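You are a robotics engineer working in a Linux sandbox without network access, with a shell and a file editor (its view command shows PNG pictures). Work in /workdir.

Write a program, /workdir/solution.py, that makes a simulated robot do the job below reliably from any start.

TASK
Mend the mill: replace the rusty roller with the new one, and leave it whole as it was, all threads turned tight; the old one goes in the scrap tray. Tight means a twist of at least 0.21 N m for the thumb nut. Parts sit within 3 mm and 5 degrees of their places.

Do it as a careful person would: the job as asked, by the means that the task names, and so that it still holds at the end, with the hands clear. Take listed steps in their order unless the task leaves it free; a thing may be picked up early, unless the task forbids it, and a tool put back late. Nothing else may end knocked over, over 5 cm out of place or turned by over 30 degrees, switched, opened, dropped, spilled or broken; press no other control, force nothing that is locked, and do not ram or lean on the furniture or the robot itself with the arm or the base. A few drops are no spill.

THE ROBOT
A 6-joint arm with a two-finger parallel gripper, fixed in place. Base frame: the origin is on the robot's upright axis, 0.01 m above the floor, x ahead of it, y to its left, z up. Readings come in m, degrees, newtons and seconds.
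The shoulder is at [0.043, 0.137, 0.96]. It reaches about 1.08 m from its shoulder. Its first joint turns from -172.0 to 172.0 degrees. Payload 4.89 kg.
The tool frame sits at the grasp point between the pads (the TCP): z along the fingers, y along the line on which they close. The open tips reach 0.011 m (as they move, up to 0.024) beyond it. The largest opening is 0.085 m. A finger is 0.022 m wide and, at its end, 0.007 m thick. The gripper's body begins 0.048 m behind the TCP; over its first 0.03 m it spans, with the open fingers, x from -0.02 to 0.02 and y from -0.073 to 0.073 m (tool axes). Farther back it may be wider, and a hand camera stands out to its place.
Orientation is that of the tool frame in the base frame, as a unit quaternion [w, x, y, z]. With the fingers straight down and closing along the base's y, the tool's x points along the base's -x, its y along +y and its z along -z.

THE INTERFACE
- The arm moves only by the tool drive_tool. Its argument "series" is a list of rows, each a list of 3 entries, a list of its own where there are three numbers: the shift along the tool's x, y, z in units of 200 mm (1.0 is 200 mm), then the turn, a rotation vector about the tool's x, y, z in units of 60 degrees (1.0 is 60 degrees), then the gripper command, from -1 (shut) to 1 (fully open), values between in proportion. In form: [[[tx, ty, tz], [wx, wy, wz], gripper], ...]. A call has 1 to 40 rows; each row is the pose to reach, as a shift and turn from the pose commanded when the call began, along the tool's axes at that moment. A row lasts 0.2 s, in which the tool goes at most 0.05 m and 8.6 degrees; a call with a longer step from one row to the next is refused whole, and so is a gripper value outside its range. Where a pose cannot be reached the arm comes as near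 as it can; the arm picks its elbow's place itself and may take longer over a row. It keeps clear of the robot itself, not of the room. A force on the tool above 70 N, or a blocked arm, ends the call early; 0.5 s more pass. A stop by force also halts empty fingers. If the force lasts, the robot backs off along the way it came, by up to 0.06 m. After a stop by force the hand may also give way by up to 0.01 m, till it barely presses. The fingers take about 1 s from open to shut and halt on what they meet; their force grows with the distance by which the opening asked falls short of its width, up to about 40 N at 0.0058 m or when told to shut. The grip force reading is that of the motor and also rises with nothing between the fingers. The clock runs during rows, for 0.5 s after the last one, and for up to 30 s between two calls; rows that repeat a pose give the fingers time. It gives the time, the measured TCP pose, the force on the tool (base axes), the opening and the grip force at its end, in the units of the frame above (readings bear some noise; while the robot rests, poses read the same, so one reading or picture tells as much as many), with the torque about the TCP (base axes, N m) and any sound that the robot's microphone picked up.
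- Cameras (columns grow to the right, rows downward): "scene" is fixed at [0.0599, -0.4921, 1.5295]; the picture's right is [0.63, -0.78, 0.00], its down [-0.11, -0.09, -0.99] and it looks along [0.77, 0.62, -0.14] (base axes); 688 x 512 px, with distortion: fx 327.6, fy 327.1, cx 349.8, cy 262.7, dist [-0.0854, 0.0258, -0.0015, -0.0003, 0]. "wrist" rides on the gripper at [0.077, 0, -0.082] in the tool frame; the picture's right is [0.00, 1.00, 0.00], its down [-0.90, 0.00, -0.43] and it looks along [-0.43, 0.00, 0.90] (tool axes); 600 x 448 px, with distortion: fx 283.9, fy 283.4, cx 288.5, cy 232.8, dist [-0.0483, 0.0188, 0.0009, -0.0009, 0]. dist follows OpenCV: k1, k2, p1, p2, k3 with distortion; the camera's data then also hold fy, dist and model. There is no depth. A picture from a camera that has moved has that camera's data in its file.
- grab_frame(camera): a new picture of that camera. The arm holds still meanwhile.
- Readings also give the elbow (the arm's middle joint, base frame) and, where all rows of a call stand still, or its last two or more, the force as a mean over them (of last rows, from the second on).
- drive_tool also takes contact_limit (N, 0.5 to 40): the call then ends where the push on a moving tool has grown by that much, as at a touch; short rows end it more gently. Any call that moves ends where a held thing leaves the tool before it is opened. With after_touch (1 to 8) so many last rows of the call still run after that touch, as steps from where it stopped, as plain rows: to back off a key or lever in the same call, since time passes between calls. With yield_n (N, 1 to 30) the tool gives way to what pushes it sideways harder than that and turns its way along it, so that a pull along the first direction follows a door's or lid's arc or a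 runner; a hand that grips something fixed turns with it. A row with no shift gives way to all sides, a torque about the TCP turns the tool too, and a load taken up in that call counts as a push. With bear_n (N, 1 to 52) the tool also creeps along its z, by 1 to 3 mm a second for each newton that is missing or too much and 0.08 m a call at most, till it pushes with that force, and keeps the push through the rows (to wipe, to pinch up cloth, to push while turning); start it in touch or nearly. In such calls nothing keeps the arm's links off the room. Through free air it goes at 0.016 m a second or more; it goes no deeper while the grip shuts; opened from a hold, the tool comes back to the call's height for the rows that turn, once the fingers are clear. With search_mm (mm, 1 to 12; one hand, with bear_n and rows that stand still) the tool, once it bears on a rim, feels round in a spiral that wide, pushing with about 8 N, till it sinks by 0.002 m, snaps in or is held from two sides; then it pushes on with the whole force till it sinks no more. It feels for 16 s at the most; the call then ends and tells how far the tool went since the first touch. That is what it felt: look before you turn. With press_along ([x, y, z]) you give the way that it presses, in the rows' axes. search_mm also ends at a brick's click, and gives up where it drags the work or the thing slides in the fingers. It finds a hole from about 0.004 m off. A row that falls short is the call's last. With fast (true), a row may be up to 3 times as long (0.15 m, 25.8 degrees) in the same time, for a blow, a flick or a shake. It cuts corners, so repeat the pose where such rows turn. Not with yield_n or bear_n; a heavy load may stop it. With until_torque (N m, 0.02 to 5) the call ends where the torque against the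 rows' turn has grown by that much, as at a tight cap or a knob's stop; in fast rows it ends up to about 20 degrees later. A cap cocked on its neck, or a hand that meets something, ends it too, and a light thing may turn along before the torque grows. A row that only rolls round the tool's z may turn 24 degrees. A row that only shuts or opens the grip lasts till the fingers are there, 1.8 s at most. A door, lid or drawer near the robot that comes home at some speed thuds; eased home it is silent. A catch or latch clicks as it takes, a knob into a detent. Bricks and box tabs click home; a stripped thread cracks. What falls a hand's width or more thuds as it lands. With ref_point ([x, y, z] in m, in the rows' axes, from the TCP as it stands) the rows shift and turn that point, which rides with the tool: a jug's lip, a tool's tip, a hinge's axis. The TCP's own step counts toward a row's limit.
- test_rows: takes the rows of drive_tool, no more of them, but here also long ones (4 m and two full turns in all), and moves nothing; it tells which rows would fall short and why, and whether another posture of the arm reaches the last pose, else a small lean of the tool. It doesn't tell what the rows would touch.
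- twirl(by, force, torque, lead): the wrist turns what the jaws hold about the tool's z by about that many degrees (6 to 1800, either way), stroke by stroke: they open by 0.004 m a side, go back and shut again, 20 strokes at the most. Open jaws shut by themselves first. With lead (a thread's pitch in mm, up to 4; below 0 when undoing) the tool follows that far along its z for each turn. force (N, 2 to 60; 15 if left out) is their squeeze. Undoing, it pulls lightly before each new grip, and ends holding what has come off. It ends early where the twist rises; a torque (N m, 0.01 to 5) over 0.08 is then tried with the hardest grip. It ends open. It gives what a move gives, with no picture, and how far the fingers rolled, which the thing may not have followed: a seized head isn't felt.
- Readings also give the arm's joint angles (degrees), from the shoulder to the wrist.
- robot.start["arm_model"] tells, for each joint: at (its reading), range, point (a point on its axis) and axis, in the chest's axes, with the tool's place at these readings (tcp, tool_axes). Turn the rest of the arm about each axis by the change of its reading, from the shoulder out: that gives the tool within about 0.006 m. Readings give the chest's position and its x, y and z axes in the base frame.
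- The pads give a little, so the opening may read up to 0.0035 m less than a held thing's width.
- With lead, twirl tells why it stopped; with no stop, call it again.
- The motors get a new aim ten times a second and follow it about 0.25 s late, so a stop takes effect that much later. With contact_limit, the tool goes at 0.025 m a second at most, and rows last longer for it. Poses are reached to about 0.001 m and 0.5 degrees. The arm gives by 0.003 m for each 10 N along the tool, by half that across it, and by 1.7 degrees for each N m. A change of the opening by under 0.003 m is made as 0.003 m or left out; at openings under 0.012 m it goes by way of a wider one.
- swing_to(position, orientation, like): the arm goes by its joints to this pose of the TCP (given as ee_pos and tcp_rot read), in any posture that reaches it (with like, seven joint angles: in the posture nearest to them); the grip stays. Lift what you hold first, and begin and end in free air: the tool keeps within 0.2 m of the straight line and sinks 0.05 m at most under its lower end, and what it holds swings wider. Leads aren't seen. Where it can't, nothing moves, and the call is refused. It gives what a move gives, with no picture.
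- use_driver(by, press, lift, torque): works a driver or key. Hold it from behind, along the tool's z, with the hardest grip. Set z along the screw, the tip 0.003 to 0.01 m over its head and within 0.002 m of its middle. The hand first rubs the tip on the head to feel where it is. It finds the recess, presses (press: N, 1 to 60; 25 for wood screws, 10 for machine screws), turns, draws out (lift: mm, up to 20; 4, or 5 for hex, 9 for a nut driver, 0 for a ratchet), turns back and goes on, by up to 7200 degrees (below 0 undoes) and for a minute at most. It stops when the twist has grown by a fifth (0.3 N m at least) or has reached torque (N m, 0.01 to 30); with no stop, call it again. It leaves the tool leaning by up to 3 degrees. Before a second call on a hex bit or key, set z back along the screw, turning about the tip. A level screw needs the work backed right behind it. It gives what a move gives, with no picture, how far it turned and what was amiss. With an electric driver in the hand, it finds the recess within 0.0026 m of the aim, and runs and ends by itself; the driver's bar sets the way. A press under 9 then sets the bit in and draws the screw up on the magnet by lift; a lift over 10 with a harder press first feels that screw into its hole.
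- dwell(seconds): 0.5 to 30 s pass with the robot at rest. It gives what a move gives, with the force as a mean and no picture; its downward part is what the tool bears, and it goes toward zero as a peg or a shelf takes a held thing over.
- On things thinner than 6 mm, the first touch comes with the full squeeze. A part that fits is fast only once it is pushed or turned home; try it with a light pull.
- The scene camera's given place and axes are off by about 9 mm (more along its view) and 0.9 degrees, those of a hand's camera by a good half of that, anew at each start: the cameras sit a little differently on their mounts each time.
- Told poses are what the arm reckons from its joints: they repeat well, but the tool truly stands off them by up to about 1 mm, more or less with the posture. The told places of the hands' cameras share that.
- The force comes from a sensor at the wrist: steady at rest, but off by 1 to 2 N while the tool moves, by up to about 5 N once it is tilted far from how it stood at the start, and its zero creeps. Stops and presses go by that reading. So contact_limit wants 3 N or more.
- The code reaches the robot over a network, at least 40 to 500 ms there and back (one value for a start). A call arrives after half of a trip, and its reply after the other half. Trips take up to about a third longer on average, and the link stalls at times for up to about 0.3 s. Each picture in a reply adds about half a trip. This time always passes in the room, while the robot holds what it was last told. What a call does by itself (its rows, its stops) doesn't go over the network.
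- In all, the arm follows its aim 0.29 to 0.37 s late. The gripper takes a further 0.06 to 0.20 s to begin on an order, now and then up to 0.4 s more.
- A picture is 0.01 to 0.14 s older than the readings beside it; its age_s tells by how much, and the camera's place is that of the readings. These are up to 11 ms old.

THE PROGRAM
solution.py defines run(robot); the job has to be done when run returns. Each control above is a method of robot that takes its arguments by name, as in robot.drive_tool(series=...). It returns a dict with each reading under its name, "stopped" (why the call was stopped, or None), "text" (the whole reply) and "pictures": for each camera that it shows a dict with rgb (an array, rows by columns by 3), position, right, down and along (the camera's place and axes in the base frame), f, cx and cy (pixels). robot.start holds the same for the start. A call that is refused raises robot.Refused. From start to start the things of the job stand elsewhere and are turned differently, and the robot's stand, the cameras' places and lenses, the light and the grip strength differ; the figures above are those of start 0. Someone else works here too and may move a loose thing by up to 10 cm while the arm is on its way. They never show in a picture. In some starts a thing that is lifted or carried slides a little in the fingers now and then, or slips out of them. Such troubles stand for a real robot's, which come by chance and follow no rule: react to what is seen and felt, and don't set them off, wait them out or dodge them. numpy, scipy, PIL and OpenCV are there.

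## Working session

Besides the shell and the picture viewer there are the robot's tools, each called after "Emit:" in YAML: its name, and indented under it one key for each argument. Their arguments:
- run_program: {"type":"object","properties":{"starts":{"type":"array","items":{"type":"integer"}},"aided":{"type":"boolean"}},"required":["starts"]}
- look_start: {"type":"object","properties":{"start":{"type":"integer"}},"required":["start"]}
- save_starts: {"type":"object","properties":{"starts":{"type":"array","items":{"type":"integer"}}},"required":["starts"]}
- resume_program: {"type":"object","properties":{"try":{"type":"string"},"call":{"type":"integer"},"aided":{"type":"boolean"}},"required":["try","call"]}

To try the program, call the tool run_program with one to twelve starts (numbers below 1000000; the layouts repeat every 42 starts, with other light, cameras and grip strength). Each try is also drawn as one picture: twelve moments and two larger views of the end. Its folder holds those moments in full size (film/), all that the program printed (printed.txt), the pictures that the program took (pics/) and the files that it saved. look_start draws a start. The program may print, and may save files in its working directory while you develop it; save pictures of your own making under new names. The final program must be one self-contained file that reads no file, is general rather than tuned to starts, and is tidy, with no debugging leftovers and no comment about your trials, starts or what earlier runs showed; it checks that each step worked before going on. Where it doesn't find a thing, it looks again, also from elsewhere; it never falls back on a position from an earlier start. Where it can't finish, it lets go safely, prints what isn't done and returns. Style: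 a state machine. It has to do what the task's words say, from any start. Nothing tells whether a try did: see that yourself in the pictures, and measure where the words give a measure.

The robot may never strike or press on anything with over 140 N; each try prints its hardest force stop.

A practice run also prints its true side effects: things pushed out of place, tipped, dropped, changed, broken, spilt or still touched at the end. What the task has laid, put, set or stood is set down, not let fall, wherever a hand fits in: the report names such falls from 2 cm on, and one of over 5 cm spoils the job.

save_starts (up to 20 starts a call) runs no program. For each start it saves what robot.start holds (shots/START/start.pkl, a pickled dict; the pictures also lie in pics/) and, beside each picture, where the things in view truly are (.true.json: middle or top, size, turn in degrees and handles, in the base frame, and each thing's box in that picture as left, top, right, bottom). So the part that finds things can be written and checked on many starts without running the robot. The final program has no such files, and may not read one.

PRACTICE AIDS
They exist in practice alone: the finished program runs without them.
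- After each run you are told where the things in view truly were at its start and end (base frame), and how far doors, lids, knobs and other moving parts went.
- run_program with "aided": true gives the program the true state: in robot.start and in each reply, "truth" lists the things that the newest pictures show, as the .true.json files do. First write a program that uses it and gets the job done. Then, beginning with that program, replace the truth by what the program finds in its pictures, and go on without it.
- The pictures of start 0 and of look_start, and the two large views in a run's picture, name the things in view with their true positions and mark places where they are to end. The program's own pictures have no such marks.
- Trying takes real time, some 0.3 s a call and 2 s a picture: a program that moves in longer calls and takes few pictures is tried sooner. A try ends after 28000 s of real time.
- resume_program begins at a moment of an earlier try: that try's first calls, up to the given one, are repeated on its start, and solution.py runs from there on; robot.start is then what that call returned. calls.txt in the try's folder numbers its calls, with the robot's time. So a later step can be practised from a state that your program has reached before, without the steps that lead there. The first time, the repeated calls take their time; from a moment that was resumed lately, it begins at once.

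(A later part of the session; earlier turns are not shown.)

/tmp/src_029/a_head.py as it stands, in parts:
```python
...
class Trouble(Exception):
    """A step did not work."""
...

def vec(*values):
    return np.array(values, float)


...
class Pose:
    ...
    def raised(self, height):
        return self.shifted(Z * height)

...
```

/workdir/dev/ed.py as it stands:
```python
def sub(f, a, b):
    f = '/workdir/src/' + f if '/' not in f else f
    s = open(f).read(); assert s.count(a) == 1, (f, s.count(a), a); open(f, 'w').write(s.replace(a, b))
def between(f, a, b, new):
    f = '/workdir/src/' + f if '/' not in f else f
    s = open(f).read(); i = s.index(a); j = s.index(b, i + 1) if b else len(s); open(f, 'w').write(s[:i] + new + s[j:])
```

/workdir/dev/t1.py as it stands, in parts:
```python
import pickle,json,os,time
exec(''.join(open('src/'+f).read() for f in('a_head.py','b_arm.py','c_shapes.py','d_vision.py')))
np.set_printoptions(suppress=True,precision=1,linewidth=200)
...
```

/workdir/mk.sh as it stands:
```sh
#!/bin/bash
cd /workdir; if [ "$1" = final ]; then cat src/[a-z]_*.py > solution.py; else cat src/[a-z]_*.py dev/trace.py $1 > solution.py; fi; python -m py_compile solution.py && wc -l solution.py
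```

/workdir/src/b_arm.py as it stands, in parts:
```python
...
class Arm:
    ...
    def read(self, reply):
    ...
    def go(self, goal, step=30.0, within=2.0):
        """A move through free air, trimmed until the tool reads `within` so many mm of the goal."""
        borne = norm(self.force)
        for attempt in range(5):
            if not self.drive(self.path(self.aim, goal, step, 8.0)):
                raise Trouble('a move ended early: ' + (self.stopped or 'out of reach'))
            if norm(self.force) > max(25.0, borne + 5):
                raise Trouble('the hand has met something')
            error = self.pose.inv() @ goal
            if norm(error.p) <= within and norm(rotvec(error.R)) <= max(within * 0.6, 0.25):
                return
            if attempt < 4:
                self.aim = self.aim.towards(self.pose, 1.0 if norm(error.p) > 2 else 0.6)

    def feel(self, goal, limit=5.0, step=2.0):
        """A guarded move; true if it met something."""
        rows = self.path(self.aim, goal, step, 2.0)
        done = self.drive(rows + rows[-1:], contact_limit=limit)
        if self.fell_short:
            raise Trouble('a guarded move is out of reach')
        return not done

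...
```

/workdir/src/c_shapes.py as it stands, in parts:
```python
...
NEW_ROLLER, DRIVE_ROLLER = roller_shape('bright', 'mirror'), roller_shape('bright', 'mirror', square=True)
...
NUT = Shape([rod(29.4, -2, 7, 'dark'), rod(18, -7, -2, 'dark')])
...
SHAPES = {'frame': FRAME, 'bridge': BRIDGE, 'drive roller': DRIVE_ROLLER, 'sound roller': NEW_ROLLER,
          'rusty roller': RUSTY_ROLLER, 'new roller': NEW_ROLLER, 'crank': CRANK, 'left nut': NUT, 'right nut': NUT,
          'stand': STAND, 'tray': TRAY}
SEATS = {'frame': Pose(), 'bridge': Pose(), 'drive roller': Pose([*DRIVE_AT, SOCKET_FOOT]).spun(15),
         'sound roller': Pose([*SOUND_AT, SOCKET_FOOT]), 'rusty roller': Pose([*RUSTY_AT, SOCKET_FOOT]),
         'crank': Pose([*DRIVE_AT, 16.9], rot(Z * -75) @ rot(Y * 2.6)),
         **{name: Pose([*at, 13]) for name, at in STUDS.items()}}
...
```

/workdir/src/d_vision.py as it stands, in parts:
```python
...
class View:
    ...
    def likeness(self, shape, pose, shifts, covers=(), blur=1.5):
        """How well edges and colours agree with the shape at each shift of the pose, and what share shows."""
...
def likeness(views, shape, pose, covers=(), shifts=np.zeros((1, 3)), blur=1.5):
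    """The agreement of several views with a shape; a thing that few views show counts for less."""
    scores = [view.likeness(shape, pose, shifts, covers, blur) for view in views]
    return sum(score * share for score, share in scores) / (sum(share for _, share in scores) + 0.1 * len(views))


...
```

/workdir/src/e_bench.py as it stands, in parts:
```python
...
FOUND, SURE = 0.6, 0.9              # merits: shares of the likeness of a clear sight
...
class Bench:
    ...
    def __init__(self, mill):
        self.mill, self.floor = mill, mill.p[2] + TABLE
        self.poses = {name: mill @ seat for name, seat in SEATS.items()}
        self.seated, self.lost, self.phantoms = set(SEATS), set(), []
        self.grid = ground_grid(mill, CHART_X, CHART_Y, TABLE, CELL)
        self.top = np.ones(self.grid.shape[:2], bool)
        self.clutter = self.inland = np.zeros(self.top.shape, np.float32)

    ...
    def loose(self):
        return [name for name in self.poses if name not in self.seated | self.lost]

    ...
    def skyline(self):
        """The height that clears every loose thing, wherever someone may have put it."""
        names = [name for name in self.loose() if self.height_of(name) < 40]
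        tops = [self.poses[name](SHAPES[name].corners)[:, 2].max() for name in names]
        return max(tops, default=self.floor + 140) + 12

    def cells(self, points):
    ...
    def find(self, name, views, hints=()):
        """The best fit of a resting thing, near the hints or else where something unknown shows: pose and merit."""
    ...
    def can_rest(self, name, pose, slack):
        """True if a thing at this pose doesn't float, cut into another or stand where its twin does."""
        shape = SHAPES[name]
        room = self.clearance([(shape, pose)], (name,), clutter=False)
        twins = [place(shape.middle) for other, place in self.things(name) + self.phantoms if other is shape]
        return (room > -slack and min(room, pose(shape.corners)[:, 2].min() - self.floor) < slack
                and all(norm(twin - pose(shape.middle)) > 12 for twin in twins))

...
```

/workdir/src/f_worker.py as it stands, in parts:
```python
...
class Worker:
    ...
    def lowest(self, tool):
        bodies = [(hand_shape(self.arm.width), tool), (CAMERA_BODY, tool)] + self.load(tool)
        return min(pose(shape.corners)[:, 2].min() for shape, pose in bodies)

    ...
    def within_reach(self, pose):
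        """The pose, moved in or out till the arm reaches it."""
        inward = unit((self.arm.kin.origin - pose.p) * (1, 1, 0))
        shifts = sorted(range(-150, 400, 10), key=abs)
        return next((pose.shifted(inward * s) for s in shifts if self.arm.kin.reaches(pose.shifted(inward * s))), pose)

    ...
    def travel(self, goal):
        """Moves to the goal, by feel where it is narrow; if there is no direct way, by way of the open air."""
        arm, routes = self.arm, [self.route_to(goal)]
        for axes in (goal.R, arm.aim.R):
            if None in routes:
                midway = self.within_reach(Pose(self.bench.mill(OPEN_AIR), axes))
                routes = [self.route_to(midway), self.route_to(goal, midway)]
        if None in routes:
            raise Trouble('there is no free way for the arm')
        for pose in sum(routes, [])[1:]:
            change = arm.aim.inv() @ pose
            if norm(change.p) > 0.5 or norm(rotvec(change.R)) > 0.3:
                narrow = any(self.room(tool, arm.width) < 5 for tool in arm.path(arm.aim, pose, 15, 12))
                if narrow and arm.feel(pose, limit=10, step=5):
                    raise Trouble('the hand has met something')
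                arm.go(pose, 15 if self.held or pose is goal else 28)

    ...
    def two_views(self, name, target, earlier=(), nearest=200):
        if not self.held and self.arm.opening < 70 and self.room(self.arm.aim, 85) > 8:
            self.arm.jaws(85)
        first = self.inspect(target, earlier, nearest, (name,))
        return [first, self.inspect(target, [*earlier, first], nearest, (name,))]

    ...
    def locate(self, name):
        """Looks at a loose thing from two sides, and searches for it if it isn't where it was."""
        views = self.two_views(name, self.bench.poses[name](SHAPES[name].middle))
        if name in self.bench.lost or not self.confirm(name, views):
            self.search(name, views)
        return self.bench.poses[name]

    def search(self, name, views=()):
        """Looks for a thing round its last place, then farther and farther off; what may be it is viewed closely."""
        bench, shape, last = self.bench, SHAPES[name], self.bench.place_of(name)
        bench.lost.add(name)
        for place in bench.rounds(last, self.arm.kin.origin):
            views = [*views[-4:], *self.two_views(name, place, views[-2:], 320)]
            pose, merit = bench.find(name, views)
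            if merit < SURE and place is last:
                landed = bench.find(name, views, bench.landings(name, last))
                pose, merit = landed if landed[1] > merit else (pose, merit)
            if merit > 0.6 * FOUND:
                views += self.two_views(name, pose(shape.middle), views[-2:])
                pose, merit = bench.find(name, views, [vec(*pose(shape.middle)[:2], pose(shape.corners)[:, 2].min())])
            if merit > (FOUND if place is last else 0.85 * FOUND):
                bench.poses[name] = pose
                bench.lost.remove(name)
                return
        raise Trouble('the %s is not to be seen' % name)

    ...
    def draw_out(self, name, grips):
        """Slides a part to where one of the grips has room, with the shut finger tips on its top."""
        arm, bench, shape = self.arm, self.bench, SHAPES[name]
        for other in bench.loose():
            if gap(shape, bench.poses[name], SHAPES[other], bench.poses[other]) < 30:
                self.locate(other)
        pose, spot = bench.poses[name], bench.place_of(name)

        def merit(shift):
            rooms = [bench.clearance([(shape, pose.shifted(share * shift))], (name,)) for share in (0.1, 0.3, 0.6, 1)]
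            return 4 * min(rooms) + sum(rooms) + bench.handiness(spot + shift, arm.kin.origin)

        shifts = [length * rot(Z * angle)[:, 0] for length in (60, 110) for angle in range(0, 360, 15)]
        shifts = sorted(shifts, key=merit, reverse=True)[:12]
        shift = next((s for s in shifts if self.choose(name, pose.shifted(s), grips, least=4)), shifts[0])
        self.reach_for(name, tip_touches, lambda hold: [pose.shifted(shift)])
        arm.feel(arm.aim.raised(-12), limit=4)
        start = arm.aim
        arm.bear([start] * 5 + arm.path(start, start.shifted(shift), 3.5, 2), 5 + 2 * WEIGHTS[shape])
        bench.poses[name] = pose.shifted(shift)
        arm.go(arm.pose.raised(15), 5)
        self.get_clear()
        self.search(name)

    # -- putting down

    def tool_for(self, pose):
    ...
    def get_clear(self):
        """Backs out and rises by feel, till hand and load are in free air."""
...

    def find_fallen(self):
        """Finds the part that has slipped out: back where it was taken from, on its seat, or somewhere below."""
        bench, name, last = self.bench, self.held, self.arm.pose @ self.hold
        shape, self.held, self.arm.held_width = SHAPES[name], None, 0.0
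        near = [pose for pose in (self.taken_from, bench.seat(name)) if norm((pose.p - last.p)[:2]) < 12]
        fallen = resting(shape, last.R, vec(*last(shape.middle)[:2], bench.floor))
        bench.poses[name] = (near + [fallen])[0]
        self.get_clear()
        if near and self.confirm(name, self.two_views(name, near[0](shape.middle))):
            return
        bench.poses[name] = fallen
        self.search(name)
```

```bash
cd /workdir && cat > /tmp/e.py <<'E'
exec(open('/workdir/dev/ed.py').read())
sub('e_bench.py', '''        shape = SHAPES[name]
        faint = shape is NUT and pose.tilt > 135        # its hub then shows dark on dark
''', '''        """The share of a clear sight's likeness.  An upturned nut and a roller standing on the table show faintly."""
        shape = SHAPES[name]
        faint = shape is NUT and pose.tilt > 135 or shape is NEW_ROLLER and pose.tilt < 5 and pose.p[2] < self.floor + 9
''')
sub('e_bench.py', "set(SEATS), set(), []", "set(SEATS), {'new roller'}, []")
sub('e_bench.py', '''        return max(tops, default=self.floor + 140) + 12
''', '''        return max([self.floor + 30, *tops, *[self.floor + 2 * SHAPES[name].radius for name in self.lost]]) + 12
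''')
sub('g_job.py', '''            pose, merit = bench.find(name, views)
            for place in elsewhere:''', '''            pose, merit = bench.find(name, views)
            if pose and merit < SURE:
                views = views + self.two_views(name, pose(SHAPES[name].middle))
                pose, merit = bench.find(name, views)
            for place in elsewhere:''')
sub('g_job.py', '''                bench.poses[name] = pose
            elif name != 'stand':''', '''                bench.poses[name] = pose
                bench.lost.discard(name)
            elif name != 'stand':''')
sub('a_head.py', '''def vec(''', '''class Bumped(Trouble):
    """The hand has met something in what seemed free air."""


def vec(''')
sub('b_arm.py', '''                raise Trouble('a move ended early: ' + (self.stopped or 'out of reach'))
''', '''                raise Bumped('a move was ' + self.stopped) if self.stopped else Trouble('a move is out of reach')
''')
sub('b_arm.py', "Trouble('the hand has met something')", "Bumped('the hand has met something')")
sub('f_worker.py', "Trouble('the hand has met something')", "Bumped('the hand has met something')")
sub('g_job.py', '''            self.get_clear()
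            if self.held:
''', '''            self.get_clear()
            if isinstance(trouble, Bumped):
                self.take_stock()
            if self.held:
''')
sub('f_worker.py', '''    def find_fallen(self):''', '''    def take_stock(self):
        """Rises and looks at every loose thing again."""
        high = self.arm.aim.raised(max(self.bench.mill.p[2] + 40 - self.lowest(self.arm.aim), 0))
        self.arm.feel(self.within_reach(high), limit=10, step=5)
        for name in self.bench.loose():
            self.locate(name)

    def find_fallen(self):''')
E
python /tmp/e.py; awk 'length > 120 {print FILENAME": "FNR": "length}' src/*.py; python - <<'E'
exec(open('/workdir/dev/lib.py').read())
print({n: round(2 * s.radius) for n, s in SHAPES.items()})
E
W=135 ./lg '037_start215' '.' | sed -n '/undo the left nut/,/undo the right/p' | grep -v choose | head -12
```

```text
{'frame': 321, 'bridge': 219, 'drive roller': 158, 'sound roller': 137, 'rusty roller': 137, 'new roller': 137, 'crank': 131, 'left nut': 33, 'right nut': 33, 'stand': 93, 'tray': 228}
71 p17 == undo the left nut
91 p17 twirl (-1,) 4 @[-88.1 0.1 43.3] y54.4 t0.2 F[-0.1 0.1 -1.1] w29.2 stopped: it has come off its thread and is still held
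93 p18 sight left nut False shift [-0.1 0.2 0.1] turn [0. 0. -0.1] merit 0.36 w29.2
94 p18 route left nut [-88 0 41] [-88 0 41] [-88 0 41] [-200 30 41] [-200 30 -53] [-200 30 -53]
95 p18 ** ['heard: thud', 'stopped in row 10: the held thing left the tool; the commanded pose is now the measured on']
95 p18 !! Slipped('it slipped out of the fingers')
95 p18 > recover .
102 p20 find left nut [2] -> ([27.9 300.7 -120.2] y-48.1 t96.4 1.37) 
108 p22 find left nut [4] [1] -> ([19. 282.9 -120.3] y-120.0 t89.8 0.15) 
114 p24 find left nut [6] -> ([-154.9 -119.4 -128.3] y2.8 t0.0 0.98) (3s cpu)
120 p26 find left nut [8] [1] -> ([-154.8 -119.2 -128.3] y4.4 t0.0 1.08) 
120 p26 == undo the left nut
```

```bash
cd /workdir && cat > /tmp/e.py <<'E'
exec(open('/workdir/dev/ed.py').read())
sub('e_bench.py', '''        return max([self.floor + 30, *tops, *[self.floor + 2 * SHAPES[name].radius for name in self.lost]]) + 12
''', '''        tops += [self.floor + min(2 * SHAPES[name].radius, 140) for name in self.lost]
        return max(tops, default=self.floor + 30) + 12
''')
E
python /tmp/e.py; ./mk.sh
```

```text
2141 solution.py
```

Emit:
run_program:
  starts: [215,220,221,222,223,224,225,226,227,228]

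```text
start 215: the program ran to its end; ended at 2037 s after 753 calls; force stops 0; side effects: none; picture: runs/038_start215/film.png
truly, at the start (base frame, m): drive roller middle [0.23, 0.754, 0.831], turned 10.0 degrees; roller middle [0.194, 0.723, 0.821], turned -5.0 degrees; roller middle [0.422, 0.782, 0.806], turned -46.0 degrees; bridge plate middle [0.229, 0.737, 0.873], turned -5.0 degrees; bronze bush middle [0.194, 0.723, 0.878], turned -5.0 degrees; mill crank middle [0.238, 0.714, 0.927], turned -80.0 degrees; thumb nut middle [0.141, 0.744, 0.886], turned -5.0 degrees; thumb nut middle [0.317, 0.729, 0.886], turned -5.0 degrees; rusty roller middle [0.261, 0.717, 0.821], turned -5.0 degrees; scrap tray top [0.614, 0.76, 0.742], turned 9.0 degrees
truly, at the end (base frame, m): drive roller middle [0.23, 0.754, 0.831], turned 10.0 degrees; roller middle [0.194, 0.723, 0.821], turned -5.0 degrees; roller middle [0.261, 0.717, 0.821], turned 56.0 degrees; bridge plate middle [0.229, 0.737, 0.873], turned -5.0 degrees; bronze bush middle [0.23, 0.754, 0.878], turned -5.0 degrees; bronze bush middle [0.193, 0.723, 0.878], turned -5.0 degrees; bronze bush middle [0.261, 0.717, 0.878], turned -5.0 degrees; mill crank middle [0.238, 0.714, 0.927], turned -80.0 degrees; thumb nut middle [0.141, 0.744, 0.886], turned -160.0 degrees; thumb nut middle [0.317, 0.729, 0.886], turned 154.0 degrees; rusty roller middle [0.612, 0.762, 0.767], turned -168.0 degrees; scrap tray top [0.614, 0.76, 0.742], turned 9.0 degrees
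Trouble in "put on the crank": the crank does not go onto its seat

start 220: the program ran to its end; ended at 1960 s after 625 calls; force stops 0; side effects: none; picture: runs/038_start220/film.png
truly, at the start (base frame, m): drive roller middle [0.537, 0.556, 0.824], turned -26.0 degrees; roller middle [0.489, 0.553, 0.813], turned -41.0 degrees; roller middle [0.806, 0.313, 0.772], turned 75.0 degrees; bridge plate middle [0.526, 0.543, 0.866], turned -41.0 degrees; bronze bush middle [0.537, 0.556, 0.871], turned -41.0 degrees; bronze bush middle [0.489, 0.553, 0.871], turned -41.0 degrees; bronze bush middle [0.54, 0.508, 0.871], turned -41.0 degrees; mill crank middle [0.519, 0.519, 0.919], turned -116.0 degrees; thumb nut middle [0.459, 0.601, 0.879], turned -41.0 degrees; thumb nut middle [0.592, 0.485, 0.879], turned -41.0 degrees; rusty roller middle [0.54, 0.508, 0.813], turned -41.0 degrees; scrap tray top [0.864, 0.259, 0.735], turned -43.0 degrees
truly, at the end (base frame, m): drive roller middle [0.537, 0.556, 0.824], turned -26.0 degrees; roller middle [0.489, 0.553, 0.813], turned -41.0 degrees; roller middle [0.54, 0.508, 0.813], turned -161.0 degrees; bridge plate middle [0.526, 0.543, 0.866], turned -41.0 degrees; bronze bush middle [0.489, 0.553, 0.871], turned -41.0 degrees; bronze bush middle [0.54, 0.508, 0.871], turned -41.0 degrees; mill crank middle [0.519, 0.519, 0.919], turned -116.0 degrees; thumb nut middle [0.459, 0.601, 0.879], turned 177.0 degrees; thumb nut middle [0.592, 0.485, 0.879], turned 125.0 degrees; rusty roller middle [0.856, 0.243, 0.759], turned 133.0 degrees; scrap tray top [0.863, 0.259, 0.735], turned -43.0 degrees

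start 221: the program ran to its end; ended at 1800 s after 619 calls; force stops 0; side effects: none; picture: runs/038_start221/film.png
truly, at the start (base frame, m): drive roller middle [0.654, 0.603, 0.84], turned -30.0 degrees; roller middle [0.606, 0.603, 0.829], turned -45.0 degrees; roller middle [0.832, 0.523, 0.814], turned 123.0 degrees; bridge plate middle [0.642, 0.591, 0.881], turned -45.0 degrees; bronze bush middle [0.654, 0.603, 0.886], turned -45.0 degrees; bronze bush middle [0.606, 0.603, 0.886], turned -45.0 degrees; bronze bush middle [0.654, 0.555, 0.886], turned -45.0 degrees; mill crank middle [0.634, 0.567, 0.935], turned -120.0 degrees; thumb nut middle [0.58, 0.653, 0.894], turned -45.0 degrees; thumb nut middle [0.704, 0.528, 0.894], turned -45.0 degrees; rusty roller middle [0.654, 0.555, 0.829], turned -45.0 degrees; scrap tray top [0.882, 0.313, 0.75], turned -44.0 degrees
truly, at the end (base frame, m): drive roller middle [0.654, 0.603, 0.84], turned -30.0 degrees; roller middle [0.606, 0.603, 0.829], turned -45.0 degrees; roller middle [0.655, 0.555, 0.829], turned 164.0 degrees; bridge plate middle [0.642, 0.591, 0.881], turned -45.0 degrees; bronze bush middle [0.606, 0.603, 0.887], turned -45.0 degrees; bronze bush middle [0.654, 0.555, 0.886], turned -45.0 degrees; mill crank middle [0.634, 0.567, 0.935], turned -120.0 degrees; thumb nut middle [0.58, 0.653, 0.894], turned -136.0 degrees; thumb nut middle [0.704, 0.528, 0.894], turned 35.0 degrees; rusty roller middle [0.892, 0.307, 0.775], turned 143.0 degrees; scrap tray top [0.882, 0.313, 0.75], turned -44.0 degrees

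start 222: the program ran to its end; ended at 1727 s after 621 calls; force stops 0; side effects: none; picture: runs/038_start222/film.png
truly, at the start (base frame, m): drive roller middle [0.5, 0.559, 0.826], turned -26.0 degrees; roller middle [0.452, 0.556, 0.816], turned -41.0 degrees; roller middle [0.577, 0.402, 0.801], turned 38.0 degrees; bridge plate middle [0.489, 0.546, 0.868], turned -41.0 degrees; bronze bush middle [0.452, 0.556, 0.873], turned -41.0 degrees; bronze bush middle [0.503, 0.511, 0.873], turned -41.0 degrees; mill crank middle [0.482, 0.523, 0.922], turned -116.0 degrees; thumb nut middle [0.423, 0.605, 0.881], turned -41.0 degrees; thumb nut middle [0.555, 0.488, 0.881], turned -41.0 degrees; rusty roller middle [0.503, 0.511, 0.816], turned -41.0 degrees; scrap tray top [0.764, 0.347, 0.737], turned -26.0 degrees
truly, at the end (base frame, m): drive roller middle [0.5, 0.559, 0.826], turned -26.0 degrees; roller middle [0.452, 0.556, 0.816], turned -41.0 degrees; roller middle [0.504, 0.511, 0.816], turned 108.0 degrees; bridge plate middle [0.49, 0.547, 0.868], turned -41.0 degrees; bronze bush middle [0.501, 0.559, 0.873], turned -41.0 degrees; bronze bush middle [0.453, 0.556, 0.873], turned -41.0 degrees; bronze bush middle [0.504, 0.511, 0.873], turned -41.0 degrees; mill crank middle [0.483, 0.522, 0.922], turned -116.0 degrees; thumb nut middle [0.423, 0.605, 0.881], turned 122.0 degrees; thumb nut middle [0.555, 0.488, 0.881], turned -7.0 degrees; rusty roller middle [0.749, 0.335, 0.761], turned 151.0 degrees; scrap tray top [0.764, 0.347, 0.737], turned -26.0 degrees

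start 223: the program ran to its end; ended at 1689 s after 598 calls; force stops 0; side effects: none; picture: runs/038_start223/film.png
truly, at the start (base frame, m): drive roller middle [0.137, 0.865, 0.836], turned 18.0 degrees; roller middle [0.105, 0.829, 0.825], turned 3.0 degrees; roller middle [0.15, 0.703, 0.81], turned -65.0 degrees; bridge plate middle [0.138, 0.848, 0.877], turned 3.0 degrees; bronze bush middle [0.105, 0.829, 0.882], turned 3.0 degrees; bronze bush middle [0.173, 0.833, 0.882], turned 3.0 degrees; mill crank middle [0.15, 0.826, 0.931], turned -72.0 degrees; thumb nut middle [0.05, 0.843, 0.89], turned 3.0 degrees; thumb nut middle [0.226, 0.853, 0.89], turned 3.0 degrees; rusty roller middle [0.173, 0.833, 0.825], turned 3.0 degrees; scrap tray top [0.446, 0.907, 0.746], turned 26.0 degrees
truly, at the end (base frame, m): drive roller middle [0.137, 0.865, 0.836], turned 18.0 degrees; roller middle [0.105, 0.829, 0.825], turned 3.0 degrees; roller middle [0.173, 0.834, 0.825], turned 32.0 degrees; bridge plate middle [0.138, 0.848, 0.877], turned 4.0 degrees; bronze bush middle [0.137, 0.865, 0.882], turned 4.0 degrees; bronze bush middle [0.105, 0.829, 0.882], turned 4.0 degrees; bronze bush middle [0.173, 0.834, 0.882], turned 4.0 degrees; mill crank middle [0.15, 0.827, 0.931], turned -72.0 degrees; thumb nut middle [0.05, 0.843, 0.89], turned 173.0 degrees; thumb nut middle [0.226, 0.853, 0.89], turned 65.0 degrees; rusty roller middle [0.44, 0.908, 0.771], turned -154.0 degrees; scrap tray top [0.446, 0.907, 0.746], turned 26.0 degrees
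Trouble in "take off the bridge": it slipped out of the fingers

start 224: the program ran to its end; ended at 1917 s after 632 calls; force stops 0; side effects: none; picture: runs/038_start224/film.png
truly, at the start (base frame, m): drive roller middle [0.553, 0.589, 0.843], turned -23.0 degrees; roller middle [0.505, 0.584, 0.832], turned -38.0 degrees; roller middle [0.672, 0.466, 0.817], turned 47.0 degrees; bridge plate middle [0.542, 0.576, 0.885], turned -38.0 degrees; bronze bush middle [0.553, 0.589, 0.89], turned -38.0 degrees; bronze bush middle [0.505, 0.584, 0.89], turned -38.0 degrees; bronze bush middle [0.558, 0.542, 0.89], turned -38.0 degrees; mill crank middle [0.537, 0.552, 0.938], turned -113.0 degrees; thumb nut middle [0.473, 0.631, 0.898], turned -38.0 degrees; thumb nut middle [0.611, 0.522, 0.898], turned -38.0 degrees; rusty roller middle [0.558, 0.542, 0.832], turned -38.0 degrees; scrap tray top [0.824, 0.363, 0.754], turned -30.0 degrees
truly, at the end (base frame, m): drive roller middle [0.553, 0.59, 0.843], turned -23.0 degrees; roller middle [0.505, 0.584, 0.832], turned -38.0 degrees; roller middle [0.558, 0.541, 0.832], turned 140.0 degrees; bridge plate middle [0.542, 0.576, 0.885], turned -39.0 degrees; bronze bush middle [0.553, 0.589, 0.89], turned -39.0 degrees; bronze bush middle [0.505, 0.584, 0.89], turned -39.0 degrees; bronze bush middle [0.558, 0.542, 0.89], turned -39.0 degrees; mill crank middle [0.717, 0.748, 0.762], turned 137.0 degrees; thumb nut middle [0.473, 0.631, 0.898], turned -8.0 degrees; thumb nut middle [0.611, 0.522, 0.898], turned 171.0 degrees; rusty roller middle [0.817, 0.371, 0.778], turned 145.0 degrees; scrap tray top [0.824, 0.363, 0.754], turned -30.0 degrees
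Trouble in "draw the rusty roller": it slipped out of the fingers
Trouble in "put on the crank": it slipped out of the fingers
Trouble in "put on the crank": there is no place to look from
Trouble in "put on the crank": the hand has no room at the crank
Trouble in "put on the crank": the hand has no room at the crank
Not done: put on the crank; check the tray; withdraw

start 225: the program ran to its end; ended at 1423 s after 424 calls; force stops 0; side effects: none; picture: runs/038_start225/film.png
truly, at the start (base frame, m): drive roller middle [0.577, 0.601, 0.824], turned -25.0 degrees; roller middle [0.529, 0.597, 0.814], turned -40.0 degrees; roller middle [0.615, 0.388, 0.799], turned 164.0 degrees; bridge plate middle [0.566, 0.588, 0.866], turned -40.0 degrees; bronze bush middle [0.529, 0.597, 0.871], turned -40.0 degrees; bronze bush middle [0.581, 0.553, 0.871], turned -40.0 degrees; mill crank middle [0.559, 0.564, 0.92], turned -115.0 degrees; thumb nut middle [0.498, 0.645, 0.879], turned -40.0 degrees; thumb nut middle [0.633, 0.532, 0.879], turned -40.0 degrees; rusty roller middle [0.581, 0.553, 0.814], turned -40.0 degrees; scrap tray top [0.876, 0.314, 0.735], turned -11.0 degrees
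truly, at the end (base frame, m): drive roller middle [0.577, 0.601, 0.824], turned -25.0 degrees; roller middle [0.529, 0.597, 0.814], turned -40.0 degrees; roller middle [0.615, 0.388, 0.799], turned 164.0 degrees; bridge plate middle [0.342, 0.788, 0.737], turned 50.0 degrees; bronze bush middle [0.329, 0.799, 0.742], turned 50.0 degrees; bronze bush middle [0.333, 0.751, 0.742], turned 50.0 degrees; bronze bush middle [0.376, 0.803, 0.742], turned 50.0 degrees; mill crank middle [0.65, 0.688, 0.761], turned 155.0 degrees; thumb nut middle [0.432, 0.74, 0.738], turned 101.0 degrees; thumb nut middle [0.749, 0.526, 0.738], turned 97.0 degrees; rusty roller middle [0.912, 0.316, 0.76], turned 158.0 degrees; scrap tray top [0.883, 0.314, 0.735], turned -11.0 degrees
Trouble in "scrap the rusty roller": the rusty roller does not lie in the tray
Trouble in "scrap the rusty roller": it slipped out of the fingers
Trouble in "scrap the rusty roller": the rusty roller is not to be seen
Trouble in "scrap the rusty roller": the fingers did not shut on the rusty roller
Not done: scrap the rusty roller; gather the parts; fit the new roller; put on the bridge; tighten the left nut; tighten the right nut; seat the bushes; put on the crank; check the tray; withdraw

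start 226: the program ran to its end; ended at 1785 s after 607 calls; force stops 0; side effects: none; picture: runs/038_start226/film.png
truly, at the start (base frame, m): drive roller middle [0.18, 0.783, 0.828], turned 11.0 degrees; roller middle [0.144, 0.751, 0.817], turned -4.0 degrees; roller middle [0.362, 0.808, 0.802], turned 176.0 degrees; bridge plate middle [0.179, 0.766, 0.869], turned -4.0 degrees; bronze bush middle [0.18, 0.783, 0.874], turned -4.0 degrees; bronze bush middle [0.144, 0.751, 0.874], turned -4.0 degrees; mill crank middle [0.188, 0.743, 0.923], turned -79.0 degrees; thumb nut middle [0.091, 0.772, 0.882], turned -4.0 degrees; thumb nut middle [0.267, 0.76, 0.882], turned -4.0 degrees; rusty roller middle [0.212, 0.747, 0.817], turned -4.0 degrees; scrap tray top [0.545, 0.785, 0.738], turned 23.0 degrees
truly, at the end (base frame, m): drive roller middle [0.18, 0.783, 0.828], turned 11.0 degrees; roller middle [0.144, 0.751, 0.817], turned -4.0 degrees; roller middle [0.212, 0.747, 0.817], turned -89.0 degrees; bridge plate middle [0.179, 0.766, 0.869], turned -4.0 degrees; bronze bush middle [0.181, 0.783, 0.874], turned -4.0 degrees; bronze bush middle [0.144, 0.751, 0.874], turned -4.0 degrees; bronze bush middle [0.212, 0.747, 0.874], turned -4.0 degrees; mill crank middle [0.189, 0.743, 0.923], turned -79.0 degrees; thumb nut middle [0.091, 0.772, 0.882], turned 108.0 degrees; thumb nut middle [0.267, 0.76, 0.882], turned -124.0 degrees; rusty roller middle [0.565, 0.797, 0.763], turned -154.0 degrees; scrap tray top [0.546, 0.785, 0.738], turned 23.0 degrees

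start 227: the program ran to its end; ended at 1928 s after 630 calls; force stops 0; side effects: none; picture: runs/038_start227/film.png
truly, at the start (base frame, m): drive roller middle [0.561, 0.518, 0.826], turned -30.0 degrees; roller middle [0.513, 0.518, 0.815], turned -45.0 degrees; roller middle [0.59, 0.35, 0.8], turned 52.0 degrees; bridge plate middle [0.549, 0.506, 0.868], turned -45.0 degrees; bronze bush middle [0.561, 0.518, 0.873], turned -45.0 degrees; bronze bush middle [0.513, 0.518, 0.873], turned -45.0 degrees; bronze bush middle [0.561, 0.47, 0.873], turned -45.0 degrees; mill crank middle [0.541, 0.483, 0.921], turned -120.0 degrees; thumb nut middle [0.486, 0.568, 0.881], turned -45.0 degrees; thumb nut middle [0.612, 0.444, 0.881], turned -45.0 degrees; rusty roller middle [0.561, 0.47, 0.815], turned -45.0 degrees; scrap tray top [0.873, 0.248, 0.737], turned -72.0 degrees
truly, at the end (base frame, m): drive roller middle [0.561, 0.518, 0.826], turned -30.0 degrees; roller middle [0.513, 0.518, 0.815], turned -45.0 degrees; roller middle [0.561, 0.47, 0.815], turned 105.0 degrees; bridge plate middle [0.549, 0.506, 0.868], turned -44.0 degrees; bronze bush middle [0.56, 0.518, 0.873], turned -45.0 degrees; bronze bush middle [0.512, 0.518, 0.873], turned -44.0 degrees; bronze bush middle [0.561, 0.47, 0.873], turned -44.0 degrees; mill crank middle [0.54, 0.482, 0.921], turned -120.0 degrees; thumb nut middle [0.486, 0.568, 0.881], turned 166.0 degrees; thumb nut middle [0.612, 0.444, 0.881], turned 118.0 degrees; rusty roller middle [0.856, 0.253, 0.761], turned 110.0 degrees; scrap tray top [0.873, 0.248, 0.737], turned -72.0 degrees

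start 228: the program ran to its end; ended at 1786 s after 623 calls; force stops 0; side effects: none; picture: runs/038_start228/film.png
truly, at the start (base frame, m): drive roller middle [0.17, 0.729, 0.841], turned 15.0 degrees; roller middle [0.136, 0.695, 0.83], turned 0.0 degrees; roller middle [0.318, 0.648, 0.772], turned 131.0 degrees; bridge plate middle [0.17, 0.712, 0.882], turned 0.0 degrees; bronze bush middle [0.17, 0.729, 0.887], turned 0.0 degrees; bronze bush middle [0.136, 0.695, 0.887], turned 0.0 degrees; bronze bush middle [0.204, 0.695, 0.887], turned 0.0 degrees; mill crank middle [0.18, 0.69, 0.936], turned -75.0 degrees; thumb nut middle [0.082, 0.712, 0.895], turned 0.0 degrees; thumb nut middle [0.258, 0.712, 0.895], turned 0.0 degrees; rusty roller middle [0.204, 0.695, 0.83], turned 0.0 degrees; scrap tray top [0.557, 0.648, 0.751], turned -3.0 degrees
truly, at the end (base frame, m): drive roller middle [0.17, 0.729, 0.841], turned 15.0 degrees; roller middle [0.136, 0.695, 0.83], turned 0.0 degrees; roller middle [0.204, 0.695, 0.83], turned -31.0 degrees; bridge plate middle [0.17, 0.712, 0.882], turned 0.0 degrees; bronze bush middle [0.17, 0.728, 0.888], turned 0.0 degrees; bronze bush middle [0.136, 0.695, 0.887], turned 0.0 degrees; bronze bush middle [0.204, 0.695, 0.888], turned 0.0 degrees; mill crank middle [0.181, 0.689, 0.936], turned -75.0 degrees; thumb nut middle [0.082, 0.712, 0.895], turned 169.0 degrees; thumb nut middle [0.258, 0.712, 0.895], turned 155.0 degrees; rusty roller middle [0.559, 0.648, 0.776], turned 176.0 degrees; scrap tray top [0.557, 0.648, 0.751], turned -3.0 degrees
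```

```bash
cd /workdir && ls runs | tail -12 && cat lg && wc -l src/*.py
```

```text
037_start218
037_start219
038_start215
038_start220
038_start221
038_start222
038_start223
038_start224
038_start225
038_start226
038_start227
038_start228
#!/bin/bash
# lg RUN [grep-pattern]: compact log
for d in /workdir/runs/$1; do echo "# $(basename $d)"; grep -E "${2:-.}" $d/log.txt | sed -E -e 's/ +/ /g' -e 's/\[ /[/g' -e 's/ \]/]/g' -e 's/^ ?([0-9]+) [0-9]+s /\1 /' | cut -c1-${W:-130}; done
   119 src/a_head.py
   166 src/b_arm.py
   191 src/c_shapes.py
   298 src/d_vision.py
   252 src/e_bench.py
   559 src/f_worker.py
   456 src/g_job.py
  2041 total
```

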